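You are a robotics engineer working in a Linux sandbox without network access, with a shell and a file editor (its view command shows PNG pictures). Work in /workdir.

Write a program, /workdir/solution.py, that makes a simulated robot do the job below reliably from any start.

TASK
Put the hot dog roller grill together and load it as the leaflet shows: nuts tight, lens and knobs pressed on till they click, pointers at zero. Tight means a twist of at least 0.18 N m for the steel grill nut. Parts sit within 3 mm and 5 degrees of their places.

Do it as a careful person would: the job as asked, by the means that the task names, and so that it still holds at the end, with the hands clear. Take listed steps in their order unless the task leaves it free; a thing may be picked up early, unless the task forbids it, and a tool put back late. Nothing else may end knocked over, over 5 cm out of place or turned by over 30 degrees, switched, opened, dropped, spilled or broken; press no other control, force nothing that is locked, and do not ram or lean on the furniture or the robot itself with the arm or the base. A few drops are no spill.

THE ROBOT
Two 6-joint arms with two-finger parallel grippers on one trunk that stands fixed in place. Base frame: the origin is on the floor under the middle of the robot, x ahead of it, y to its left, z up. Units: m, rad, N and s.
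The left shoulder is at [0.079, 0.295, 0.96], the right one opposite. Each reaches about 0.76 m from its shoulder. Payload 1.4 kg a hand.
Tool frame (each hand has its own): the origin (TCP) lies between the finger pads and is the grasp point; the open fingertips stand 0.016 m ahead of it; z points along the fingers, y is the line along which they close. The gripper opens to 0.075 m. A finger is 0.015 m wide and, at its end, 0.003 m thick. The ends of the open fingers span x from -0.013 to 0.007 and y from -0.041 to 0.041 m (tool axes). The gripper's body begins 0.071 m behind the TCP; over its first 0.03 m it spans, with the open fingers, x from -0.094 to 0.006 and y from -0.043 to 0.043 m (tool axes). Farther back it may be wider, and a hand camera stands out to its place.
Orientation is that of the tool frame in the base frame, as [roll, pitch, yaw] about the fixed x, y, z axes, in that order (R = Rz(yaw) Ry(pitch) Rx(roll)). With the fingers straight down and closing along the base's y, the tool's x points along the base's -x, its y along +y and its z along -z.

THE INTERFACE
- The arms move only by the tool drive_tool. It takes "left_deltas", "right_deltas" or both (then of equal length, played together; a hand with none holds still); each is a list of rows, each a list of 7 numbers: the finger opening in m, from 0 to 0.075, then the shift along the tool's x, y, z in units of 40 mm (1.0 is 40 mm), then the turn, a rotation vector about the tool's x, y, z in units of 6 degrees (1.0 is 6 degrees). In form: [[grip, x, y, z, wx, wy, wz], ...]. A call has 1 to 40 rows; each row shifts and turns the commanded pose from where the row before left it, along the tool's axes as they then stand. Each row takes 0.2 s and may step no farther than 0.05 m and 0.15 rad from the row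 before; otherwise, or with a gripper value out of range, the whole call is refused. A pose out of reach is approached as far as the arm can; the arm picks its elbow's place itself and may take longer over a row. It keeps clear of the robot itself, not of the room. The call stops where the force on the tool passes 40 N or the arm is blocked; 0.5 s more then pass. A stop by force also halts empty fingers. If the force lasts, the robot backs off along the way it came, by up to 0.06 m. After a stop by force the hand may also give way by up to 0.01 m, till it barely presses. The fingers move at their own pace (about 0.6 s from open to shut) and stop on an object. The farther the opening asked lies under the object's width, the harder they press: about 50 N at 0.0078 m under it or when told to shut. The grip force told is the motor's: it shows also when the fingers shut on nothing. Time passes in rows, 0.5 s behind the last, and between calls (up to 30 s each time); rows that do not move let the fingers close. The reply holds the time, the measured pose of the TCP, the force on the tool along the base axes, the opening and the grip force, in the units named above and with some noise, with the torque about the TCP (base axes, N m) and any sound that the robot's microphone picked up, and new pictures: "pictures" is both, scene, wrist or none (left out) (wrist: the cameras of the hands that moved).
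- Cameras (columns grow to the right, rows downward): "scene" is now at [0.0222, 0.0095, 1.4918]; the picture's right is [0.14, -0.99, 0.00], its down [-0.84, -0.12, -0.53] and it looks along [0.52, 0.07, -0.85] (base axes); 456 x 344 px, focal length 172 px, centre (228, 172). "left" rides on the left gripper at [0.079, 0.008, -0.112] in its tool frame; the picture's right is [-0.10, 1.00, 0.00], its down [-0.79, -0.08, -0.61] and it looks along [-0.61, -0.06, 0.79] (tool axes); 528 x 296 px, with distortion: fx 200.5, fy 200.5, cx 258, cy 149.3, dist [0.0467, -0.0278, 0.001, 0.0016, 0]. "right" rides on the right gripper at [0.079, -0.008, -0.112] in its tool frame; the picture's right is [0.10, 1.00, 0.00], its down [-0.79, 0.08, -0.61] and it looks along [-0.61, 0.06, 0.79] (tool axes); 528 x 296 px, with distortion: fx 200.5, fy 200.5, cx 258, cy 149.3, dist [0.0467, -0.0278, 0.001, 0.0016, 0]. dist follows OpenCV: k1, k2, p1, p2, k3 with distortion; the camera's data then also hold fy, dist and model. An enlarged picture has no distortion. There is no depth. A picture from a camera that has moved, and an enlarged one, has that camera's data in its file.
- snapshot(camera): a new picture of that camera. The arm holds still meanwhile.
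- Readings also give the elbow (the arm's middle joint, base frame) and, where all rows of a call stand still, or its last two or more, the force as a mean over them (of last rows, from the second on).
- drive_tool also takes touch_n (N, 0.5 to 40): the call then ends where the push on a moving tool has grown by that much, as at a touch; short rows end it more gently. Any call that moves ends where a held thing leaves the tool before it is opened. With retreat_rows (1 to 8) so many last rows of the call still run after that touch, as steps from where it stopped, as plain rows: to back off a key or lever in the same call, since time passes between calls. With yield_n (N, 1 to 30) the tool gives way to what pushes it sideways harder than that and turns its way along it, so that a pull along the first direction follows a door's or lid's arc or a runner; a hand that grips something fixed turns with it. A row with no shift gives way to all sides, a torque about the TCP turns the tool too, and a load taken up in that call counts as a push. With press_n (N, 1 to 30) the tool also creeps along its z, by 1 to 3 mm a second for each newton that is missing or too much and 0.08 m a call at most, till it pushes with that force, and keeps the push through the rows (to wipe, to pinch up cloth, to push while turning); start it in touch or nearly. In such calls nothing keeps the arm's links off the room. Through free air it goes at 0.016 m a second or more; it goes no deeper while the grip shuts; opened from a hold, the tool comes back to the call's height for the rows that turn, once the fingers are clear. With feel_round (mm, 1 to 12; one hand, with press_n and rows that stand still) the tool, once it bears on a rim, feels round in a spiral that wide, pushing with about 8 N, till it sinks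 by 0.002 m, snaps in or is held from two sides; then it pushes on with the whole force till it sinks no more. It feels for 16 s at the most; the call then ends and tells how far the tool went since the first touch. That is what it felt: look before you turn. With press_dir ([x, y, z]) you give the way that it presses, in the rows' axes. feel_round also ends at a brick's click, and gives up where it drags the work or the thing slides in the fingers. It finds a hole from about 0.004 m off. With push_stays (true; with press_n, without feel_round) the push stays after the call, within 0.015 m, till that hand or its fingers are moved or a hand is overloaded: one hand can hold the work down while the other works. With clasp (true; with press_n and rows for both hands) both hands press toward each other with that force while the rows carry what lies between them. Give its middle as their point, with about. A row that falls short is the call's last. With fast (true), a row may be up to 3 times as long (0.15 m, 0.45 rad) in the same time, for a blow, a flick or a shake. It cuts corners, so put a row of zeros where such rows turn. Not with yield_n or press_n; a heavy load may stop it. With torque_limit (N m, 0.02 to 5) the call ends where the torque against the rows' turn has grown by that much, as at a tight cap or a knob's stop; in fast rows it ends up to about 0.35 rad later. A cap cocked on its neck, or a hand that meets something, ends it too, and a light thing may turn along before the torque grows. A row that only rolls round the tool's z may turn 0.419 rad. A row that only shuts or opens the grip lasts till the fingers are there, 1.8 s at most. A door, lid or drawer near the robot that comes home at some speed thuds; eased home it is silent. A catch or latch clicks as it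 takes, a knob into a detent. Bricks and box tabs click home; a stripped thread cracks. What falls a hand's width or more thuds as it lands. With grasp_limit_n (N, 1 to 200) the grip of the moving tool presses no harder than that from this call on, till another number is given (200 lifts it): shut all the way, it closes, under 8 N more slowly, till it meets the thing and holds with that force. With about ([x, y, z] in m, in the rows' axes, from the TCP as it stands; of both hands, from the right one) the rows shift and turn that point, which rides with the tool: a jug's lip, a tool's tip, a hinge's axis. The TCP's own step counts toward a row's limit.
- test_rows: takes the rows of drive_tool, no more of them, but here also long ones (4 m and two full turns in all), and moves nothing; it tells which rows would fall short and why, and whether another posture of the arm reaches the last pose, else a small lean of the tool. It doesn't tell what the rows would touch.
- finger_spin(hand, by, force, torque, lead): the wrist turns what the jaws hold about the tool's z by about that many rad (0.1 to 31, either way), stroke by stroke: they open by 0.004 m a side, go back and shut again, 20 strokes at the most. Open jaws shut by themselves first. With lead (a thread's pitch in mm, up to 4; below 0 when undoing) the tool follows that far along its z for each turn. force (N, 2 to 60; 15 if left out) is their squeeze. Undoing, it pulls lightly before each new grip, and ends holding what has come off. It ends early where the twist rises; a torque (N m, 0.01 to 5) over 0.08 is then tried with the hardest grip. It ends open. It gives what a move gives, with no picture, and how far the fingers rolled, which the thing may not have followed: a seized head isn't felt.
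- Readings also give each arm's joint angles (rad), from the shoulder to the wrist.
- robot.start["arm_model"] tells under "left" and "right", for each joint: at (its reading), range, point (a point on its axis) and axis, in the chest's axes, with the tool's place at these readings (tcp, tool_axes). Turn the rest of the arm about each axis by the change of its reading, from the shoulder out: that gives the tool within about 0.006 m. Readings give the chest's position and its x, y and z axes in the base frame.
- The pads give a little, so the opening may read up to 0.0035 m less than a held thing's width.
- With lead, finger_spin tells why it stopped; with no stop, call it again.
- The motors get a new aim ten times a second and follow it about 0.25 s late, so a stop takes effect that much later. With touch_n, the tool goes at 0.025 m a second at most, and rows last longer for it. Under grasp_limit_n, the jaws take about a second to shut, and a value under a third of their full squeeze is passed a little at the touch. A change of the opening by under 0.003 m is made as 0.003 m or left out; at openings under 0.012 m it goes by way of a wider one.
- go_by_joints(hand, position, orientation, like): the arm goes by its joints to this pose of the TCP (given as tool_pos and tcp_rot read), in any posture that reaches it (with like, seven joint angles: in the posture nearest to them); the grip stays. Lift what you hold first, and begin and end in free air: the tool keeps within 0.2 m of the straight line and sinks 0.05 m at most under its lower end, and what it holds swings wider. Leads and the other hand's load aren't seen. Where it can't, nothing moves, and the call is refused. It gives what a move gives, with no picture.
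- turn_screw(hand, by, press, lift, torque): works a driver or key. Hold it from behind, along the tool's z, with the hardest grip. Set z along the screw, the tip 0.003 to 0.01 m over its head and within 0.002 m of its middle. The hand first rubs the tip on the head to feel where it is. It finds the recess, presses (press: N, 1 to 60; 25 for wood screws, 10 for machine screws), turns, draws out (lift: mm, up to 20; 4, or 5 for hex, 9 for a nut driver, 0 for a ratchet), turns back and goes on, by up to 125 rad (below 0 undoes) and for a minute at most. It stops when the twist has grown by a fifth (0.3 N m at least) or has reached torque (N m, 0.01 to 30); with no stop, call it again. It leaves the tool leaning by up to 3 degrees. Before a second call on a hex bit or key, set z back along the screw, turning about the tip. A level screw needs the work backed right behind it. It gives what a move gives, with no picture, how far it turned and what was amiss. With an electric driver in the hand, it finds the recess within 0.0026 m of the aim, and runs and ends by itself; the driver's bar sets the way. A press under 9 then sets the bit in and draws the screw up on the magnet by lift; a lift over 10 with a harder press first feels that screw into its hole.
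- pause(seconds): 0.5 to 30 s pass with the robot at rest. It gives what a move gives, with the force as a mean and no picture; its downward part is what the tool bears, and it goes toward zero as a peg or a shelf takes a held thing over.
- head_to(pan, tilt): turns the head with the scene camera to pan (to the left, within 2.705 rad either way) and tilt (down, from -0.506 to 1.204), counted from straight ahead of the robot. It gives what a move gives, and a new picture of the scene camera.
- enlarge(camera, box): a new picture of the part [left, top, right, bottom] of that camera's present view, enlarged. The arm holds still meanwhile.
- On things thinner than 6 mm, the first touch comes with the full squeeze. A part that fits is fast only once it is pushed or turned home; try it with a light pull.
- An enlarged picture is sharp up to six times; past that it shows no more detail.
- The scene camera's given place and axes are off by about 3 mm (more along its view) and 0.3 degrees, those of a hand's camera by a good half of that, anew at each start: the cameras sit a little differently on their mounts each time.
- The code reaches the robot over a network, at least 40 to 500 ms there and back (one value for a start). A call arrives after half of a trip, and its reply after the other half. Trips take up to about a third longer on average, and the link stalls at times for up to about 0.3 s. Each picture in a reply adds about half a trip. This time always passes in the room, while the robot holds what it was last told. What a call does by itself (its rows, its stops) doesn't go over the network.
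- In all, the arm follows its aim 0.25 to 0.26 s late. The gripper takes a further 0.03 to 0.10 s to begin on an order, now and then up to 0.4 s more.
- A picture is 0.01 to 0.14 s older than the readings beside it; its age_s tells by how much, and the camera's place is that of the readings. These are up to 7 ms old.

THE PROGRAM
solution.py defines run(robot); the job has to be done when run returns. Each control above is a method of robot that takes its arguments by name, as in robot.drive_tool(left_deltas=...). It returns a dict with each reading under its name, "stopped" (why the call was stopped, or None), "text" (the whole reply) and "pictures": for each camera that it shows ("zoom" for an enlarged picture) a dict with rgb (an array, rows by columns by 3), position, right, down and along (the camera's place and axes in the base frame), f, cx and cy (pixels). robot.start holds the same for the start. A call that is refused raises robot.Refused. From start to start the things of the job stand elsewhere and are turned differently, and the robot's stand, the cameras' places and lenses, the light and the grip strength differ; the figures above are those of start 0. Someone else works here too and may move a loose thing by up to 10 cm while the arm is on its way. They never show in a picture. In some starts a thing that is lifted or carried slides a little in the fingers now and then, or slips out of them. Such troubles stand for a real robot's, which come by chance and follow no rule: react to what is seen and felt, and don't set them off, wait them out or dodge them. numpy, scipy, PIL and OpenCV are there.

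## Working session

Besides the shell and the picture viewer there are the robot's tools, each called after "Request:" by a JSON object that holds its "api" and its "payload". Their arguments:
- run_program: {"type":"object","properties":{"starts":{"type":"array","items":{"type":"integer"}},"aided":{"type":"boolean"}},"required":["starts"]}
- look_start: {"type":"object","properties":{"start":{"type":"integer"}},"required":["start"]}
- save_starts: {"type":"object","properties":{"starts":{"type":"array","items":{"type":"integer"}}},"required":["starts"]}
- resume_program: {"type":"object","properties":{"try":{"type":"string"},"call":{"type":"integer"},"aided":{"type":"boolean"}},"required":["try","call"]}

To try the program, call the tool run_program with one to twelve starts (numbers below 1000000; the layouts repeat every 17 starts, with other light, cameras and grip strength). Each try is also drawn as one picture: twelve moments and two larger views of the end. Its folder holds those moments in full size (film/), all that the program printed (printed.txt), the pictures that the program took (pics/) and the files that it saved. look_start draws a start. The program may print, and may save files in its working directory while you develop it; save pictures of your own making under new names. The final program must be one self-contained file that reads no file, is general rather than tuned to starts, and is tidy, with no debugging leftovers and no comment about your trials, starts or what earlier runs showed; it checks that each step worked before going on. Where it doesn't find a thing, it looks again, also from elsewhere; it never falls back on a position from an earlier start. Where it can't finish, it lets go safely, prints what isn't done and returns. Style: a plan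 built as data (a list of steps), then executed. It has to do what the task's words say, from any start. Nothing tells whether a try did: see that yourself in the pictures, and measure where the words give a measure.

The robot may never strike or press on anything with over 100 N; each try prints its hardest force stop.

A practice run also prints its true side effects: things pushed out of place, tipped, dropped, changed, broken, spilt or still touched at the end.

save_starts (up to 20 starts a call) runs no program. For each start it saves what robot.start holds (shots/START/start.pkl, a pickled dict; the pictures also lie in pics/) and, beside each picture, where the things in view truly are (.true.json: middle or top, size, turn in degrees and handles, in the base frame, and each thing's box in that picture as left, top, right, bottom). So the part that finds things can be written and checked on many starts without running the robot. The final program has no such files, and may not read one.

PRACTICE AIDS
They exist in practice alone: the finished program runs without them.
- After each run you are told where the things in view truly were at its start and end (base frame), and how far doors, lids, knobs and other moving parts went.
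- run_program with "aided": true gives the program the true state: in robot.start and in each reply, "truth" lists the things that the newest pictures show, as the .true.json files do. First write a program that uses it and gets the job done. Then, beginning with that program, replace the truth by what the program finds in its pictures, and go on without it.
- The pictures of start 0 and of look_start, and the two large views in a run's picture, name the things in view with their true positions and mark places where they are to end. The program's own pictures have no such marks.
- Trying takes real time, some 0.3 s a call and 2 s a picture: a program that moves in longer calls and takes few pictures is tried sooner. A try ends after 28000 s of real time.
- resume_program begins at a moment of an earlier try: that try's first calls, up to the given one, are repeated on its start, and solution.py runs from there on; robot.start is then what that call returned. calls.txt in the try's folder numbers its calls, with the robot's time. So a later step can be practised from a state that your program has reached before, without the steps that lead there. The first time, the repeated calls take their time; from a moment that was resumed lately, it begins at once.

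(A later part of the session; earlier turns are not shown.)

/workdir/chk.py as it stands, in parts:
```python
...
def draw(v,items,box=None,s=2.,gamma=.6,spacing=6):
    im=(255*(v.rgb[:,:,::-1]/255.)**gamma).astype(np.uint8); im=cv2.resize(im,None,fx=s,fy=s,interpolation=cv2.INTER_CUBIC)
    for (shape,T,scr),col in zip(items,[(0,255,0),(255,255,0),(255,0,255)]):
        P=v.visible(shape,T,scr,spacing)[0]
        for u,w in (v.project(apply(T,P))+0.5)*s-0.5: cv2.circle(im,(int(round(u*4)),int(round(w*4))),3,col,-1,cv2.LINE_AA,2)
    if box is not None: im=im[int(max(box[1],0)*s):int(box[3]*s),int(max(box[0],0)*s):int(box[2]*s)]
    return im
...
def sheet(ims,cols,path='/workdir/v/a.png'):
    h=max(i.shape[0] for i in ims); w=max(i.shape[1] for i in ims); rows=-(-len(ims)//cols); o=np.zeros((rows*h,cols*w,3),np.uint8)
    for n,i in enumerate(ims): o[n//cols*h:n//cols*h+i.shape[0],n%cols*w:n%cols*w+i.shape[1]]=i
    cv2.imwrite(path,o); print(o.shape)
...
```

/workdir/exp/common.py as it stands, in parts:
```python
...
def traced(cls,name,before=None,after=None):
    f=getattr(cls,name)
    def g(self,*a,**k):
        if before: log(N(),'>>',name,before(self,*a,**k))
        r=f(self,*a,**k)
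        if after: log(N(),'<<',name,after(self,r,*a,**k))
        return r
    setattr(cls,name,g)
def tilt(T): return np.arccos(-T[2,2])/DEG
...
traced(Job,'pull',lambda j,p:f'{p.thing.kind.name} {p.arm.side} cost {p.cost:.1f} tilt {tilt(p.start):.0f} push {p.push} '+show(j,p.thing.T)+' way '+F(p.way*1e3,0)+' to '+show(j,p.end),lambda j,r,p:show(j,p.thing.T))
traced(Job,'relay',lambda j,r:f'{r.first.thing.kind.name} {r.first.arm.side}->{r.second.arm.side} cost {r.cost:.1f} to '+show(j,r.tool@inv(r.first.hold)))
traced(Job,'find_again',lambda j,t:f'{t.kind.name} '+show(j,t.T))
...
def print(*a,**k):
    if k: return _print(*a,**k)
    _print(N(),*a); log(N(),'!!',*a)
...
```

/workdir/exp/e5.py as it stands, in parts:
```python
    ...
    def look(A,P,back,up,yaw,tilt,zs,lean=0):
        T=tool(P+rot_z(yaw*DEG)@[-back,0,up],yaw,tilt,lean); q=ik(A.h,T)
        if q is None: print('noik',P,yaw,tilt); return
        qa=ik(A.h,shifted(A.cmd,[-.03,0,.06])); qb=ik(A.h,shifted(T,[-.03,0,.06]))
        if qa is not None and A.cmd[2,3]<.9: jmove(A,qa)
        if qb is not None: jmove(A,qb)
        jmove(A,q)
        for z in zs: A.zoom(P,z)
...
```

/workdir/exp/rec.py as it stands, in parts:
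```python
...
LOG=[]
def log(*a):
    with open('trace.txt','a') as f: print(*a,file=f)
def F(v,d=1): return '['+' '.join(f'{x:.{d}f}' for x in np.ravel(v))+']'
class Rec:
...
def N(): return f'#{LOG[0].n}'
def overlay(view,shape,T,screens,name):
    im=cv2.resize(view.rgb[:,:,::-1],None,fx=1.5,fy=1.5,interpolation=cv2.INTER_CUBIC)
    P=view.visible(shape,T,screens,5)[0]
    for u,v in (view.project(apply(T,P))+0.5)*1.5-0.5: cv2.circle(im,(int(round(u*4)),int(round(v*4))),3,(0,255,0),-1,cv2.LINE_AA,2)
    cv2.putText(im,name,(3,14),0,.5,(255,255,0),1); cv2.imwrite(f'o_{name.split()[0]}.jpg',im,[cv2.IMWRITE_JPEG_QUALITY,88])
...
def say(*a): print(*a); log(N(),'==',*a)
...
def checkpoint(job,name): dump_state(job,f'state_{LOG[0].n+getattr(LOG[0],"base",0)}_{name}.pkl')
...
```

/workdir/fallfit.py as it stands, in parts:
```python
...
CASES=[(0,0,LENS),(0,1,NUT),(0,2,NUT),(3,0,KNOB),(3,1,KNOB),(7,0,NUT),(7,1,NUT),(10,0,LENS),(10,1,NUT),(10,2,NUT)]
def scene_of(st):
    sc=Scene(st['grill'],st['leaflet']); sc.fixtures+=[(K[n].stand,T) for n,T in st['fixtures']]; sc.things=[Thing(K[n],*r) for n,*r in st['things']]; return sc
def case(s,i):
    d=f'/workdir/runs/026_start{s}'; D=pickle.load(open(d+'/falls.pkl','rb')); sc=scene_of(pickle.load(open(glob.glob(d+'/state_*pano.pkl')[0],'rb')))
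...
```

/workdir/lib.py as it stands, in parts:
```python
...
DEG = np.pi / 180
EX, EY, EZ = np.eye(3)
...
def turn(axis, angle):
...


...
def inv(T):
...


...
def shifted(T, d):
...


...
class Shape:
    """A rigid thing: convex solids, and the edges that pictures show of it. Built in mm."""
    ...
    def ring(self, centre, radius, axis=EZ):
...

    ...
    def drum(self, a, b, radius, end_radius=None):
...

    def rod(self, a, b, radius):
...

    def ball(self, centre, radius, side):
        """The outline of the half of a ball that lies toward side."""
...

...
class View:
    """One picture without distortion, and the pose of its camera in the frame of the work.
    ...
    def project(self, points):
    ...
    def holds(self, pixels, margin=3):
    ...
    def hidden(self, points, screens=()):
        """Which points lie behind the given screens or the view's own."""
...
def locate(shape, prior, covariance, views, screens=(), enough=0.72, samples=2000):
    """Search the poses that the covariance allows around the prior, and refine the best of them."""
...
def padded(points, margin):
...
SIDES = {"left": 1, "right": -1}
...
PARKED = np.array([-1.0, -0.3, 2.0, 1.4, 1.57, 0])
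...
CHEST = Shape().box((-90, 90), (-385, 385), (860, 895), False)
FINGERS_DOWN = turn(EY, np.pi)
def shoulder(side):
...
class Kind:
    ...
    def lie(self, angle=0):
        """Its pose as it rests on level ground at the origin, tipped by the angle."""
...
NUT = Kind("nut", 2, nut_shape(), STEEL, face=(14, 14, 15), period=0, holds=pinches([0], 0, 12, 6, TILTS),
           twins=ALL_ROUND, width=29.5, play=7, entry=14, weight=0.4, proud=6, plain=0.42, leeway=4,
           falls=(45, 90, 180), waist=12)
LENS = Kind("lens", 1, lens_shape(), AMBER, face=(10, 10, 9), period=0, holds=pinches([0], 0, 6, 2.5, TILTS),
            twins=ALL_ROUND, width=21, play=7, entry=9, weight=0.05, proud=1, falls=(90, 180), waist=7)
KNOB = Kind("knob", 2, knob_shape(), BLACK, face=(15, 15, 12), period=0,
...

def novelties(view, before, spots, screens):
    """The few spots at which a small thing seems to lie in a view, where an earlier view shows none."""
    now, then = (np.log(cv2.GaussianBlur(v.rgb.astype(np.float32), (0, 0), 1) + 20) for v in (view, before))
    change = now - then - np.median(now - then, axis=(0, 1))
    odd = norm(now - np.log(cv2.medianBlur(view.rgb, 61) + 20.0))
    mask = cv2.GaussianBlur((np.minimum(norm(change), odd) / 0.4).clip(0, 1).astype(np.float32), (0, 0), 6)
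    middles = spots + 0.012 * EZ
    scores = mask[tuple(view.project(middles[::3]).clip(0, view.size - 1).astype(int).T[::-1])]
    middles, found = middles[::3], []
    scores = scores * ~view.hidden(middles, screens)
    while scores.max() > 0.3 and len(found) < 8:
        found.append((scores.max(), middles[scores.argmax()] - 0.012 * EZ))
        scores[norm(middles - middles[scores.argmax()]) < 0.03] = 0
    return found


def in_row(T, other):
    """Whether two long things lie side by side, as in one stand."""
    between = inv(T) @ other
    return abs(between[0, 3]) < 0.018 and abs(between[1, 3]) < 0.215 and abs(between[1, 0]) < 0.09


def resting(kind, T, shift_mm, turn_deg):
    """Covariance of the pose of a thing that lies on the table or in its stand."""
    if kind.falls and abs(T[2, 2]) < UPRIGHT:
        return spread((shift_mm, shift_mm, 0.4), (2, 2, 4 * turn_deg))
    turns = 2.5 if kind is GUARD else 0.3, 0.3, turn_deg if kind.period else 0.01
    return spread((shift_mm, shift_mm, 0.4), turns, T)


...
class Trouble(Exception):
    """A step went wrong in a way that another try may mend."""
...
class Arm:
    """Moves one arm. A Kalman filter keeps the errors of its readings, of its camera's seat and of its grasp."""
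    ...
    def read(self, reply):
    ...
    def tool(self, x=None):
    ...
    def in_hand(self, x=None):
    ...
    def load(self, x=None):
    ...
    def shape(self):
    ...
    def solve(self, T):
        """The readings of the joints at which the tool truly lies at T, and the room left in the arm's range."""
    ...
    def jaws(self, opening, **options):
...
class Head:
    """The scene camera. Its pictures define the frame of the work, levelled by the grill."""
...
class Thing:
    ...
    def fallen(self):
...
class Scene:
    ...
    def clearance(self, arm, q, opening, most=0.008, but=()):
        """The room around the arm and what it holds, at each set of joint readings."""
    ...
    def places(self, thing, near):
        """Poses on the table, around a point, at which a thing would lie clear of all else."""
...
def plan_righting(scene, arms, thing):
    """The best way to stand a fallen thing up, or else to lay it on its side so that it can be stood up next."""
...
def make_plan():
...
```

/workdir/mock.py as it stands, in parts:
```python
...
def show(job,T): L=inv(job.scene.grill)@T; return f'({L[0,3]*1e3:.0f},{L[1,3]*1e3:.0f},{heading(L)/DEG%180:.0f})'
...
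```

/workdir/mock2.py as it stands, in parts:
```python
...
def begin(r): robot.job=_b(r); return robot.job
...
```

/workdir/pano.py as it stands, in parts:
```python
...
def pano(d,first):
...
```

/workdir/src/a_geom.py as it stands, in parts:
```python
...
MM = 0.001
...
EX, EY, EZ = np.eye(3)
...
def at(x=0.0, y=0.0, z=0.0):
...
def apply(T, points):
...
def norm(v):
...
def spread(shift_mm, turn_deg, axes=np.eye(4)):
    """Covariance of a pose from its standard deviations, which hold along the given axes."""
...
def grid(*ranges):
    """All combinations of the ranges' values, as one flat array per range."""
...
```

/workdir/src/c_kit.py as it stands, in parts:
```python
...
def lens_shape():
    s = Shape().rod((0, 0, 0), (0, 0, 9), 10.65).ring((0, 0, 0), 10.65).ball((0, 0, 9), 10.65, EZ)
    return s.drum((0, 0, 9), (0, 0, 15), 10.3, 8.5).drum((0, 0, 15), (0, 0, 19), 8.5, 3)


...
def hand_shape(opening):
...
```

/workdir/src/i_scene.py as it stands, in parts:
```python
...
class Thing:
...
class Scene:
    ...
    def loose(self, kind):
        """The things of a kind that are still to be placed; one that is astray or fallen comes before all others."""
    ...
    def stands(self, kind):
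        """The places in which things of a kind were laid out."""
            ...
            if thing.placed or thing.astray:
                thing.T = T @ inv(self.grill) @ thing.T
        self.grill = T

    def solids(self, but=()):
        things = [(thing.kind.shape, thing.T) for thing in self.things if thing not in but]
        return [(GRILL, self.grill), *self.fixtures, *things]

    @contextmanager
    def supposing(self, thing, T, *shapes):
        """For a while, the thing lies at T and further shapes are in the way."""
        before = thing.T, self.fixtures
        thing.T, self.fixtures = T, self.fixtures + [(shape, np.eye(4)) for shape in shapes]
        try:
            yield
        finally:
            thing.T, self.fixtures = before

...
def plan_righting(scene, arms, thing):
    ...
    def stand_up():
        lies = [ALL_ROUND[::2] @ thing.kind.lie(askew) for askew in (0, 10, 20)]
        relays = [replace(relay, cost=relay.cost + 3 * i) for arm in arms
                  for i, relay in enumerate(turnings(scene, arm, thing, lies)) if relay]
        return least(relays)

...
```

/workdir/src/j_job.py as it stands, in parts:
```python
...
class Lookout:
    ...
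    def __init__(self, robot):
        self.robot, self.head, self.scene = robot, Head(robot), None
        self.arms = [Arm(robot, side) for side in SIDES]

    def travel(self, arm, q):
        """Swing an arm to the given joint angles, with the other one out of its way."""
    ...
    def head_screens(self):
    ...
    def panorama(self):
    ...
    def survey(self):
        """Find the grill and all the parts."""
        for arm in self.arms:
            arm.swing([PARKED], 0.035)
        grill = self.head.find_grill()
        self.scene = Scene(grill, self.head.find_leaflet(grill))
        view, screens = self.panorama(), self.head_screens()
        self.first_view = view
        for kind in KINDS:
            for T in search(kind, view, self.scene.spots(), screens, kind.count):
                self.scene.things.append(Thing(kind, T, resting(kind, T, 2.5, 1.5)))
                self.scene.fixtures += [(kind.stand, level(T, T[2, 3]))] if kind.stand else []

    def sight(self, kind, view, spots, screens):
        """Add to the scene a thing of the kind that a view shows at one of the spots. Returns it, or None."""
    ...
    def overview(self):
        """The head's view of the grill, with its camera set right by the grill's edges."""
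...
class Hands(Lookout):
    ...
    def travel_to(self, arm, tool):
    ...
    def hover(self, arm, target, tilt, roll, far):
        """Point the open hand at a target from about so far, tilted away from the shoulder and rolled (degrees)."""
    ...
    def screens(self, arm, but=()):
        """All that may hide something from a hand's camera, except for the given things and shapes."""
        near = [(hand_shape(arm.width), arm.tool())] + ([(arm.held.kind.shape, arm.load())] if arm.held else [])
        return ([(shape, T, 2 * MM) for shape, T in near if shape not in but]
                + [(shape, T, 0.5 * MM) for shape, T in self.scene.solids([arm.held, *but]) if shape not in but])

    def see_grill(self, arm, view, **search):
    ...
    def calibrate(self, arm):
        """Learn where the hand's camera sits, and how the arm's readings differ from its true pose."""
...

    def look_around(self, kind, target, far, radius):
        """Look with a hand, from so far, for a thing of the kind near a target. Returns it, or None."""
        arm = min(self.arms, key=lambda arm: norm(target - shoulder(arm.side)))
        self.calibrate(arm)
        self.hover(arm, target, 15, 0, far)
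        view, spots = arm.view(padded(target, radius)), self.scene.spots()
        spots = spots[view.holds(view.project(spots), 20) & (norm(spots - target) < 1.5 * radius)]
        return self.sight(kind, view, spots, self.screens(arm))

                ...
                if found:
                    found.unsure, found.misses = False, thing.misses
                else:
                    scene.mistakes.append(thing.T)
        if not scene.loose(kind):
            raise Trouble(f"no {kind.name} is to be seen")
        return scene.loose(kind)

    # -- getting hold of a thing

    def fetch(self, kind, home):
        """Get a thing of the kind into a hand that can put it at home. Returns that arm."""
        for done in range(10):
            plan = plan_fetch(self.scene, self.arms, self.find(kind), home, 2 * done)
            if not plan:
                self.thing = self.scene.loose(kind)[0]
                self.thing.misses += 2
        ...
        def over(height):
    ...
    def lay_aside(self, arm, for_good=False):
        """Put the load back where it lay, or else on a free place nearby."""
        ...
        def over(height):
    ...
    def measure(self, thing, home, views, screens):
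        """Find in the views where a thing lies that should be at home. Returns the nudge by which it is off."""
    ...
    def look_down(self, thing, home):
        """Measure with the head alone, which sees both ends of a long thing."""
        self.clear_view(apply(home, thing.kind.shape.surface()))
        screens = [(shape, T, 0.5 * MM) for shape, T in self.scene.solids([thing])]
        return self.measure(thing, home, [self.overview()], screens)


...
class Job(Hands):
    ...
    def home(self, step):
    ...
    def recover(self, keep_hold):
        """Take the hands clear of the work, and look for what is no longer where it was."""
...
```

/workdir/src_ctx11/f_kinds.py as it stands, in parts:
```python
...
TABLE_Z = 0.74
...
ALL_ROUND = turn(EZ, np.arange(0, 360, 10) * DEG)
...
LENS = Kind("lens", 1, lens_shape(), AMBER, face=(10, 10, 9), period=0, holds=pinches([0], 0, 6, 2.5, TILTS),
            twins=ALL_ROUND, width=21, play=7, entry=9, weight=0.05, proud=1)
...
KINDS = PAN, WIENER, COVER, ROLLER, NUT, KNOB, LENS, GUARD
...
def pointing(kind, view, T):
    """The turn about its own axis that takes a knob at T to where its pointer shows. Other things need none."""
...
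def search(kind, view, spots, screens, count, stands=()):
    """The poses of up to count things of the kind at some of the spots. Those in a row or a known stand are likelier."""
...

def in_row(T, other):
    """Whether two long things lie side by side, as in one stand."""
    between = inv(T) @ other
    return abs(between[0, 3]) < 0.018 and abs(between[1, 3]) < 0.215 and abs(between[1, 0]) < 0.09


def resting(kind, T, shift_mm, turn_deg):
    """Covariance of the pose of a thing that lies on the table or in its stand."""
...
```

```bash
cd /workdir; cp -r src src_ctx12; cat > t1.py <<'EOF'
import sys; sys.path.insert(0,'/tmp'); from ed import sub
sub('c_kit.py','''    s = Shape().rod((0, 0, 0), (0, 0, 9), 10.65).ring((0, 0, 0), 10.65).ball((0, 0, 9), 10.65, EZ)
    return s.drum((0, 0, 9), (0, 0, 15), 10.3, 8.5).drum((0, 0, 15), (0, 0, 19), 8.5, 3)
''','''    s = Shape().rod((0, 0, 0.9), (0, 0, 10.4), 10.65).ball((0, 0, 10.4), 10.65, EZ)
    s.drum((0, 0, 10.4), (0, 0, 17.6), 10.3, 7.5).drum((0, 0, 17.6), (0, 0, 19), 7.5, 2)
    return s.ring((0, 0, 0.9), 10.65).ring((0, 0, 0.9), 5.25)
''')
sub('f_kinds.py','falls=(90, 180), waist=7)','falls=(115, 180), waist=6)')
s=open('src/f_kinds.py').read()
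a=s.index('def novelties'); b=s.index('def in_row')
s=s[:a]+'''def novelties(view, before, spots, screens):
    """The few spots at which something small stands out from the table in a view, but not in an earlier one."""
    now, then = (np.log(cv2.GaussianBlur(v.rgb.astype(np.float32), (0, 0), 1) + 20) for v in (view, before))
    changed = norm(now - then - np.median(now - then, axis=(0, 1)))
    odd = norm(now - np.log(cv2.medianBlur(view.rgb, 61) + 20.0))
    mask = cv2.GaussianBlur((np.minimum(changed, odd) / 0.4).clip(0, 1).astype(np.float32), (0, 0), 9)
    spots, found = spots[::3], []
    u, v = view.project(spots + 0.012 * EZ).clip(0, view.size - 1).astype(int).T
    scores = mask[v, u] * ~view.hidden(spots + 0.012 * EZ, screens)
    while scores.max() > 0.25 and len(found) < 5:
        found.append(spots[scores.argmax()])
        scores[norm(spots - found[-1]) < 0.035] = 0
    return found


def find_lie(kind, spot, views, screens):
    """The best fit to close views of a small thing that lies near a spot, upright or fallen over."""
    fits = []
    for _ in range(2):
        for angle in (0, *kind.falls):
            for T in at(*spot) @ ALL_ROUND[::3 if angle % 180 else 36] @ kind.lie(angle):
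                fits.append(locate(kind.shape, T, resting(kind, T, 7, 4), views, screens, samples=600))
        best = max(fits, key=lambda fit: fit.share * (fit.count > 20))
        spot = np.r_[apply(best.T, kind.waist * MM * EZ)[:2], TABLE_Z]
    return best


'''+s[b:]
s=s.replace("return spread((shift_mm, shift_mm, 0.4), (2, 2, 4 * turn_deg))","return spread((shift_mm, shift_mm, 1.2), (4, 4, 4 * turn_deg))")
open('src/f_kinds.py','w').write(s)
s=open('src/j_job.py').read()
a=s.index('    def look_around'); b=s.index('    # -- getting hold of a thing')
s=s[:a]+'''    def look_from(self, target, stance, radius):
        """The view of a target, from a stance over it, of the hand that is nearer to it."""
        arm = min(self.arms, key=lambda arm: norm(target - shoulder(arm.side)))
        self.calibrate(arm)
        self.hover(arm, target, *stance)
        view = arm.view(padded(target, radius))
        view.screens = [(hand_shape(arm.width), arm.tool(), 2 * MM)]
        return view

    def inspect(self, thing):
        """Look from two sides how a small thing lies. If it isn't there, it is taken out of the scene."""
        kind, spot = thing.kind, np.r_[apply(thing.T, thing.kind.waist * MM * EZ)[:2], TABLE_Z]
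        views = [self.look_from(spot + 0.01 * EZ, (20, roll, 0.05), 0.04) for roll in (60, -60)]
        fit = find_lie(kind, spot, views, self.scene.screens([thing]))
        if fit.share > 0.38 and fit.count > 20:
            thing.T, thing.unsure = fit.T @ pointing(kind, views[0], fit.T), False
            thing.doubt = resting(kind, thing.T, 2.5, 1.5)
        else:
            self.scene.things.remove(thing)
            self.scene.mistakes += [thing.T] * (thing.misses > 0 or fit.share < 0.25)

    def searches(self, kind):
        """Search the table for a thing of the kind, with the head and then the hands, pausing after each look."""
        scene, view, screens = self.scene, self.panorama(), self.head_screens()
        yield self.sight(kind, view, scene.spots(), screens)
        for spot in novelties(view, self.first_view, scene.spots(), screens + scene.screens()) if kind.falls else ():
            yield scene.things.append(Thing(kind, at(*spot), spread(7, 4), unsure=True))
        y, x = grid((0.12, -0.12, 0.36, -0.36), (-0.25, -0.02))
        for target in [*[T[:3, 3] for T in scene.stands(kind)[:1]], *apply(scene.leaflet, np.c_[x, y, 0 * x])]:
            view, spots = self.look_from(target, (15, 0, 0.25), 0.18), scene.spots()
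            spots = spots[view.holds(view.project(spots), 20) & (norm(spots - target) < 0.27)]
            yield self.sight(kind, view, spots, scene.screens())

    def find(self, kind):
        """The loose things of a kind, sought anew if none is known."""
        for _ in itertools.chain([None], self.searches(kind)):
            for thing in [thing for thing in self.scene.things if thing.kind is kind and thing.unsure]:
                self.inspect(thing)
            if self.scene.loose(kind):
                return self.scene.loose(kind)
        raise Trouble(f"no {kind.name} is to be seen")

'''+s[b:]
s=s.replace('''        return ([(shape, T, 2 * MM) for shape, T in near if shape not in but]
                + [(shape, T, 0.5 * MM) for shape, T in self.scene.solids([arm.held, *but]) if shape not in but])
''','''        return [(shape, T, 2 * MM) for shape, T in near if shape not in but] + self.scene.screens([arm.held, *but])
''')
s=s.replace('''        screens = [(shape, T, 0.5 * MM) for shape, T in self.scene.solids([thing])]
        return self.measure(thing, home, [self.overview()], screens)''','''        return self.measure(thing, home, [self.overview()], self.scene.screens([thing]))''')
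s=s.replace('''        self.robot, self.head, self.scene = robot, Head(robot), None
''','''        self.robot, self.head = robot, Head(robot)
        self.scene = self.first_view = None
''')
s=s.replace('''        view, screens = self.panorama(), self.head_screens()
        self.first_view = view
        for kind in KINDS:
            for T in search(kind, view, self.scene.spots(), screens, kind.count):''','''        self.first_view, screens = self.panorama(), self.head_screens()
        for kind in KINDS:
            for T in search(kind, self.first_view, self.scene.spots(), screens, kind.count):''')
open('src/j_job.py','w').write(s)
sub('i_scene.py','''    @contextmanager
''','''    def screens(self, but=()):
        """All that stands on the table and may hide something, except for the given things and shapes."""
        return [(shape, T, 0.5 * MM) for shape, T in self.solids(but) if shape not in but]

    @contextmanager
''')
sub('i_scene.py','for askew in (0, 10, 20)]','for askew in (0, 10, 20, 30)]')
EOF
python3 t1.py; sh mklib.sh; cat mklib.sh mk.sh; sed -n 1,60p mock2.py; cat src/a_geom.py | sed -n 1,108p
```

```text
cat src/[a-y]_*.py > lib.py
sh mklib.sh; cat lib.py exp/rec.py exp/common.py exp/$1.py > solution.py; python3 -c "import ast;ast.parse(open('solution.py').read())"
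"""dry run of solution.py with its tracing wrappers"""
import re,sys
src=open('/workdir/mock.py').read()
src=src.replace("open('/workdir/lib.py')","open('/workdir/solution.py')").split("Job.overview=lambda")[0]
src=src.replace("s.job=None; s.worst","s.job=None; s.worst")
exec(src)
START,SEED=int(sys.argv[1]),0; RNG=np.random.default_rng(0)
def head_to(s,**k): return dict(s.start)
Robot.head_to=head_to
Job.survey=survey; Job.find_again=find_again; Arm.give=lambda s,q,w=None:np.zeros(6); Job.wring=lambda *a:True; _fm=Job.feel_middle; Job.feel_middle=lambda *a:_fm(*a) or True
S._locate=lambda shape,T,*a,**k:Fit(T,np.eye(6)*1e-8,0.8,100)
robot=Robot(START); _b=S.begin
def begin(r): robot.job=_b(r); return robot.job
S.begin=begin
_mp=S.make_plan; S.make_plan=lambda:[s for s in _mp() if any(w in s.name for w in sys.argv[2].split(','))]
S.run(robot); os.system('grep -c . trace.txt; grep "!!" trace.txt | head; ls | wc -l')
"""Assemble the hot dog roller grill and load it.

The head camera finds the grill and its parts by fitting edge models to enlarged pictures. The hand
cameras correct the arms' own readings against the same models, and guide each grasp and each fit.
The job is the list of steps that make_plan returns; run works through it.
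"""
import itertools
from contextlib import contextmanager, suppress
from dataclasses import dataclass, field, replace

import cv2
import numpy as np
from scipy.spatial import ConvexHull
from scipy.spatial.transform import Rotation

MM = 0.001
DEG = np.pi / 180
EX, EY, EZ = np.eye(3)
SIGNS = (1, -1)
SIDEWAYS = np.array([1, 1, 0, 0, 0, 0])  # the level shifts of a nudge


# ---------------------------------------------------------------- poses (4 x 4 matrices, or stacks of them)

def skew(v):
    return np.array([[0, -v[2], v[1]], [v[2], 0, -v[0]], [-v[1], v[0], 0]], float)


def pose(R=np.eye(3), p=(0, 0, 0)):
    R, p = np.asarray(R, float), np.asarray(p, float)
    T = np.zeros(np.broadcast_shapes(R.shape[:-2], p.shape[:-1]) + (4, 4))
    T[..., :3, :3], T[..., :3, 3], T[..., 3, 3] = R, p, 1
    return T


def turn(axis, angle):
    K, a = skew(axis), np.asarray(angle, float)[..., None, None]
    return pose(np.eye(3) + np.sin(a) * K + (1 - np.cos(a)) * (K @ K))


def at(x=0.0, y=0.0, z=0.0):
    return pose(p=np.stack(np.broadcast_arrays(x, y, z), axis=-1))


def inv(T):
    R = np.swapaxes(T[..., :3, :3], -1, -2)
    return pose(R, -(R @ T[..., :3, 3:])[..., 0])


def apply(T, points):
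    origin = T[:3, 3] if T.ndim == 2 else T[..., None, :3, 3]
    return np.asarray(points, float) @ np.swapaxes(T[..., :3, :3], -1, -2) + origin


def shifted(T, d):
    return pose(T[..., :3, :3], T[..., :3, 3] + d)


def nudged(T, d):
    """T shifted by d[:3] and turned by d[3:] about its own origin, along the outer axes."""
    d = np.array(d, float)
    return pose(Rotation.from_rotvec(d[..., 3:]).as_matrix() @ T[..., :3, :3], T[..., :3, 3] + d[..., :3])


def offset(A, B):
    """The nudge that takes pose A to pose B."""
    R = B[..., :3, :3] @ np.swapaxes(A[..., :3, :3], -1, -2)
    return np.concatenate([B[..., :3, 3] - A[..., :3, 3], Rotation.from_matrix(R).as_rotvec()], axis=-1)


def norm(v):
    return np.linalg.norm(v, axis=-1)


def unit(v):
    return np.asarray(v, float) / np.maximum(norm(v), 1e-12)[..., None]


def across(axis):
    """Two unit vectors at right angles to an axis and to each other."""
    u = unit(np.cross(axis, EX if abs(axis[0]) < 0.9 * norm(axis) else EY))
    return u, np.cross(unit(axis), u)


def heading(T):
    return np.arctan2(T[..., 1, 0], T[..., 0, 0])


def level(T, z):
    """The upright pose at height z with the place and heading of T."""
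    return at(T[..., 0, 3], T[..., 1, 3], z) @ turn(EZ, heading(T))


def wrapped(angle, period=2 * np.pi):
    return (angle + period / 2) % period - period / 2


def spread(shift_mm, turn_deg, axes=np.eye(4)):
    """Covariance of a pose from its standard deviations, which hold along the given axes."""
    A = np.kron(np.eye(2), axes[:3, :3]) * np.r_[np.ones(3) * shift_mm * MM, np.ones(3) * turn_deg * DEG]
    return A @ A.T


def grid(*ranges):
    """All combinations of the ranges' values, as one flat array per range."""
    return [a.ravel() for a in np.meshgrid(*[np.asarray(r, float) for r in ranges], indexing="ij")]
```

```bash
cd /workdir; python3 - <<'EOF'
import sys; sys.path.insert(0,'/tmp'); from ed import sub
sub('j_job.py','''            yield scene.things.append(Thing(kind, at(*spot), spread(7, 4), unsure=True))
''','''            scene.things.append(Thing(kind, at(*spot), spread(7, 4), unsure=True))
            yield
''')
sub('j_job.py','''        yield self.sight(kind, view, scene.spots(), screens)
''','''        self.sight(kind, view, scene.spots(), screens)
        yield
''')
sub('j_job.py','''            yield self.sight(kind, view, spots, scene.screens())
''','''            self.sight(kind, view, spots, scene.screens())
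            yield
''')
EOF
sh mklib.sh; cat > t1.py <<'EOF'
from fallfit import *
from multiprocessing import Pool
def arms_of(s):
    d=f'/workdir/runs/026_start{s}'; st=pickle.load(open(glob.glob(d+'/state_*pano.pkl')[0],'rb')); out=[]
    for side,dd in zip(SIDES,st['arms']):
        a=Arm(types.SimpleNamespace(start=pickle.load(open(d+'/first.pkl','rb'))),side); dd.pop('held'); a.__dict__.update(dd); out.append(a)
    return out
def one(c):
    s,i,kind=c; p,views,scr,sc=case(s,i); t=time.time(); f=find_lie(kind,p,views[1:],scr); t1=time.time()-t
    th=Thing(kind,f.T,resting(kind,f.T,2.5,1.5)); sc.things.append(th); o=f'{s} {i} {kind.name} share {f.share:.2f} n {f.count} tip {np.arccos(f.T[2,2])/DEG:.0f} {t1:.1f}s at {(f.T[:3,3]*1e3).round()}'
    if th.fallen():
        t=time.time(); r=plan_righting(sc,arms_of(s),th)
        o+=f' plan {time.time()-t:.1f}s '+(f'{r.first.arm.side} cost {r.cost:.1f} tilts {np.arccos(-r.first.tool[2,2])/DEG:.0f} {np.arccos(-r.tool[2,2])/DEG:.0f} ends {np.arccos((r.tool@inv(r.first.hold))[2,2])/DEG:.0f}' if r else 'NONE')
    return o
for o in Pool(4).map(one,CASES): print(o)
for s in (0,3,7,10):
    d=f'/workdir/runs/026_start{s}'; D=pickle.load(open(d+'/falls.pkl','rb')); sc=scene_of(pickle.load(open(glob.glob(d+'/state_*pano.pkl')[0],'rb')))
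    a,b=[View(*x) for x in D['pano']]; arms=arms_of(s); scr=[(shape,np.eye(4),.008) for shape in (CHEST,*[x.shape() for x in arms])]+sc.screens()
    print(s,[(p*1e3).round()[:2].tolist() for p in novelties(b,a,sc.spots(),scr)],'drops',[(p*1e3).round()[:2].tolist() for p in D['drops']])
EOF
python3 t1.py; nproc
```

```text
0 0 lens share 0.56 n 190 tip 121 12.4s at [406. -22. 754.] plan 5.5s right cost 1.0 tilts 1 20 ends 100
0 1 nut share 0.56 n 241 tip 42 25.5s at [433.  84. 745.] plan 23.4s left cost 0.6 tilts 22 20 ends 0
0 2 nut share 0.50 n 227 tip 0 25.1s at [427. -40. 740.]
3 0 knob share 0.60 n 338 tip 0 14.8s at [402. -60. 738.]
3 1 knob share 0.69 n 324 tip 0 14.7s at [436. -21. 739.]
7 0 nut share 0.50 n 241 tip 89 26.2s at [429. -45. 754.] plan 3.8s left cost 1.8 tilts 41 30 ends 100
7 1 nut share 0.47 n 224 tip 90 26.9s at [452. -53. 753.] plan 3.1s left cost 3.5 tilts 50 40 ends 0
10 0 lens share 0.64 n 177 tip 110 12.9s at [421. 202. 752.] plan 2.4s left cost 14.3 tilts 40 50 ends 20
10 1 nut share 0.49 n 271 tip 89 17.0s at [ 433. -137.  754.] plan 0.2s NONE
10 2 nut share 0.51 n 53 tip 180 14.2s at [363. 158. 758.] plan 2.8s left cost 4.5 tilts 35 45 ends 100
0 [[408.0, -26.0], [420.0, 85.0], [420.0, -59.0], [447.0, -35.0]] drops [[426.0, -41.0], [420.0, 31.0], [439.0, 113.0]]
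3 [[396.0, -60.0], [438.0, -25.0], [432.0, -67.0], [376.0, 60.0], [451.0, 38.0]] drops [[403.0, -74.0], [425.0, 14.0]]
7 [[452.0, -50.0], [416.0, -48.0], [456.0, -86.0], [412.0, -9.0]] drops [[423.0, -27.0]]
10 [[438.0, -133.0], [413.0, 187.0], [353.0, 130.0]] drops [[429.0, -111.0], [408.0, 126.0]]
2
```

```bash
cd /workdir; cat > t1.py <<'EOF'
from fallfit import *
ims=[]
for s,i,kind in [(10,2,NUT),(10,1,NUT)]:
    p,views,scr,sc=case(s,i); R=inspect(kind,views[1:],p,scr); print(p,[(round(sh,2),tp,f.count,round(np.arccos(f.T[2,2])/DEG)) for sh,tp,f in R[:8]])
    ims+=[draw(v,[(kind.shape,R[0][2].T,scr)],None,1.,1.) for v in views]
sheet(ims,3)
EOF
python3 t1.py
```

```text
[0.35 0.13 0.74] [(np.float64(0.3), 90, 236, 99), (np.float64(0.28), 90, 240, 99), (np.float64(0.27), 90, 242, 99), (np.float64(0.24), 90, 246, 81), (np.float64(0.23), 90, 249, 81), (np.float64(0.18), 45, 189, 47), (np.float64(0.17), 45, 215, 49), (np.float64(0.16), 180, 176, 180)]
[ 0.43 -0.13  0.74] [(np.float64(0.49), 90, 271, 89), (np.float64(0.49), 90, 270, 89), (np.float64(0.49), 90, 271, 89), (np.float64(0.48), 90, 241, 89), (np.float64(0.47), 90, 239, 90), (np.float64(0.47), 90, 243, 89), (np.float64(0.45), 90, 268, 88), (np.float64(0.31), 45, 243, 48)]
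(592, 1584, 3)
```

View /workdir/v/a.png

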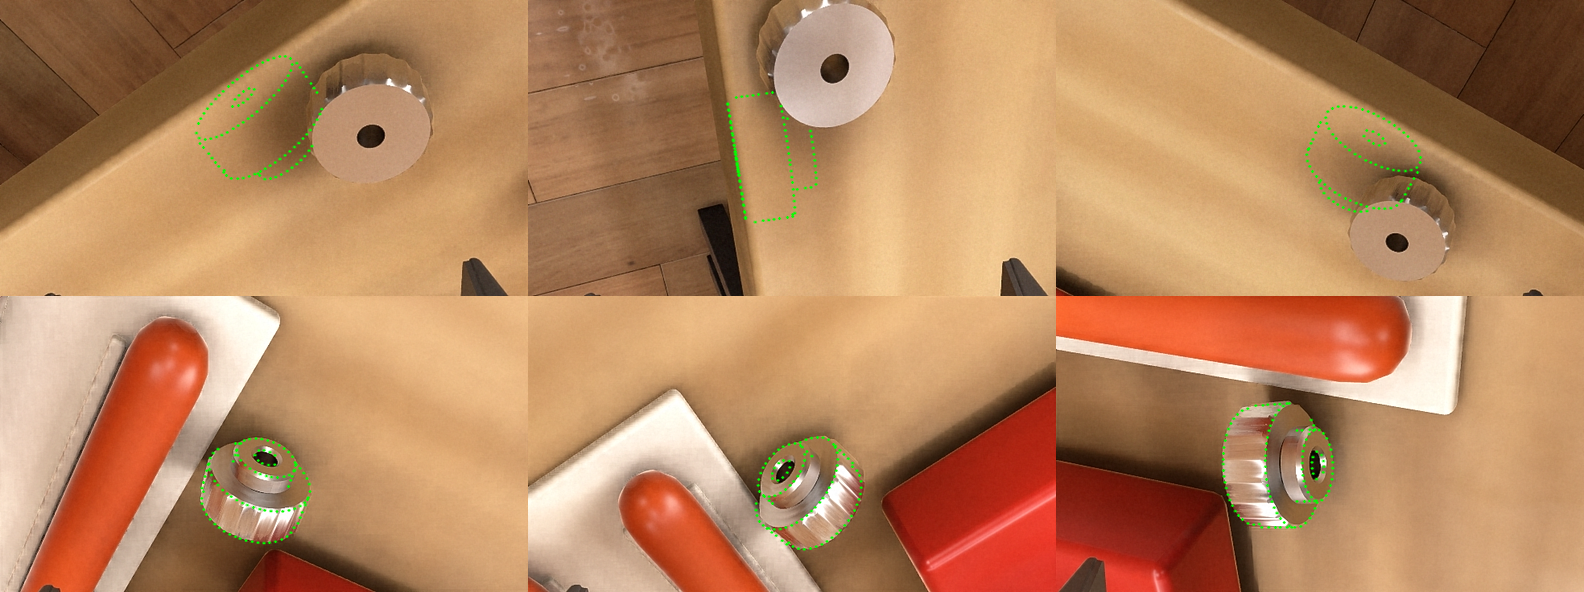

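```bash
cd /workdir; python3 - <<'EOF'
import sys; sys.path.insert(0,'/tmp'); from ed import sub
sub('f_kinds.py','''        best = max(fits, key=lambda fit: fit.share * (fit.count > 20))
''','''        best = max(fits, key=lambda fit: fit.share * min(fit.count, 150))
''')
sub('j_job.py','''        if fit.share > 0.38 and fit.count > 20:
''','''        if fit.share * min(fit.count / 150, 1) > 0.38:
''')
s=open('exp/common.py').read()
s=s.replace("{r.first.arm.side}->{r.second.arm.side} cost {r.cost:.1f} to '+show(j,r.tool@inv(r.first.hold)))","{r.first.arm.side}->{r.second.arm.side if r.second else None} cost {r.cost:.1f} tip {np.arccos(r.first.thing.T[2,2])/DEG:.0f} -> {np.arccos((r.tool@inv(r.first.hold))[2,2])/DEG:.0f} tilts {tilt(r.first.tool):.0f} {tilt(r.tool):.0f} to '+show(j,r.tool@inv(r.first.hold)))")
s+='''
traced(Job,'feel_middle',lambda j,*a:'',lambda j,r,arm,*a:f'{r} '+show(j,arm.load()))
traced(Job,'inspect',lambda j,t:f'{t.kind.name} '+F(t.T[:3,3]*1e3,0),lambda j,r,t:f'{t in j.scene.things} tip {np.arccos(t.T[2,2])/DEG:.0f} '+F(t.T[:3,3]*1e3,0))
_find_lie=find_lie
def find_lie(kind,spot,views,screens):
    f=_find_lie(kind,spot,views,screens); log(N(),f'  lie share {f.share:.2f} n {f.count} tip {np.arccos(f.T[2,2])/DEG:.0f}')
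    for i,v in enumerate(views): overlay(v,kind.shape,f.T,screens,f'{LOG[0].n:04d}_lie{i} {f.share:.2f}')
    return f
'''
open('exp/common.py','w').write(s)
EOF
cat > exp/e17.py <<'EOF'
def run(robot):
    robot=Rec(robot); job=begin(robot); job.survey(); sc=job.scene
    say([sum(t.kind is k for t in sc.things) for k in KINDS]); plan={s.kind:s for s in make_plan()}
    rng=np.random.default_rng(int(abs(robot.start['left_tool_pos'][0])*1e5))
    for kind in (NUT,LENS,NUT):
        try:
            job.thing=None; sc.vain=[]; checkpoint(job,kind.name)
            arm=job.fetch(kind,job.home(plan[kind])); thing=arm.held
            P=sc.places(thing,arm.load()[:,3]); P=P[sc.room(thing,P,0.04)>0.035]; P=P[(inv(sc.leaflet)@P)[:,0,3]>-0.28]
            P=P[np.argsort(norm(P[:,:2,3]-arm.load()[:2,3]))]
            for p in P:
                toward=np.arctan2(*(p[:3,3]-shoulder(arm.side))[1::-1]); 
                tool=shifted(p,0.045*EZ)@turn(EZ,toward+rng.choice([-70,70])*DEG)@FINGERS_DOWN@turn(EY,-rng.choice([-50,-45,-40,50])*DEG)
                q,room=arm.solve(tool)
                if room>0.02 and sc.clearance(arm,q[None],0.05,0.03)[0]>0.012: break
            else: say('no place'); job.lay_aside(arm); continue
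            job.travel_to(arm,tool); say('drop',kind.name,F(arm.load()[:3,3]*1e3),f'tipped {np.arccos(arm.load()[2,2])/DEG:.0f}')
            arm.held=None; thing.T=arm.tool()@arm.in_hand(); arm.jaws(0.06); arm.opening=0.06
            others=[t for t in sc.things if t.kind is kind and t is not thing and not t.placed]
            for t in others: t.placed=True
            job.recover(False); checkpoint(job,'dropped')
            for k in range(6):
                try:
                    arm=job.fetch(kind,job.home(plan[kind])); say('GOT IT',kind.name,k,f't {LOG[0].t:.0f}'); t=arm.held; job.lay_aside(arm,True); t.placed=True; break
                except (Trouble,robot.Refused) as e:
                    say('trouble',kind.name,e)
                    with suppress(Trouble,robot.Refused): job.recover(False)
            for t in others: t.placed=False
        except (Trouble,robot.Refused) as e: say('TROUBLE',kind.name,e); job.thing and job.recover(False)
    for a in job.arms: job.travel(a,PARKED)
EOF
sh mk.sh e13; timeout 500 python3 mock2.py 0 "lens,drip"; sh mk.sh e17
```

```text
136
#2 !! [1, 4, 2, 5, 2, 2, 1, 1]
#101 !! END t 145 cpu 15
46
#2 [1, 4, 2, 5, 2, 2, 1, 1]
#101 END t 145 cpu 15
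```

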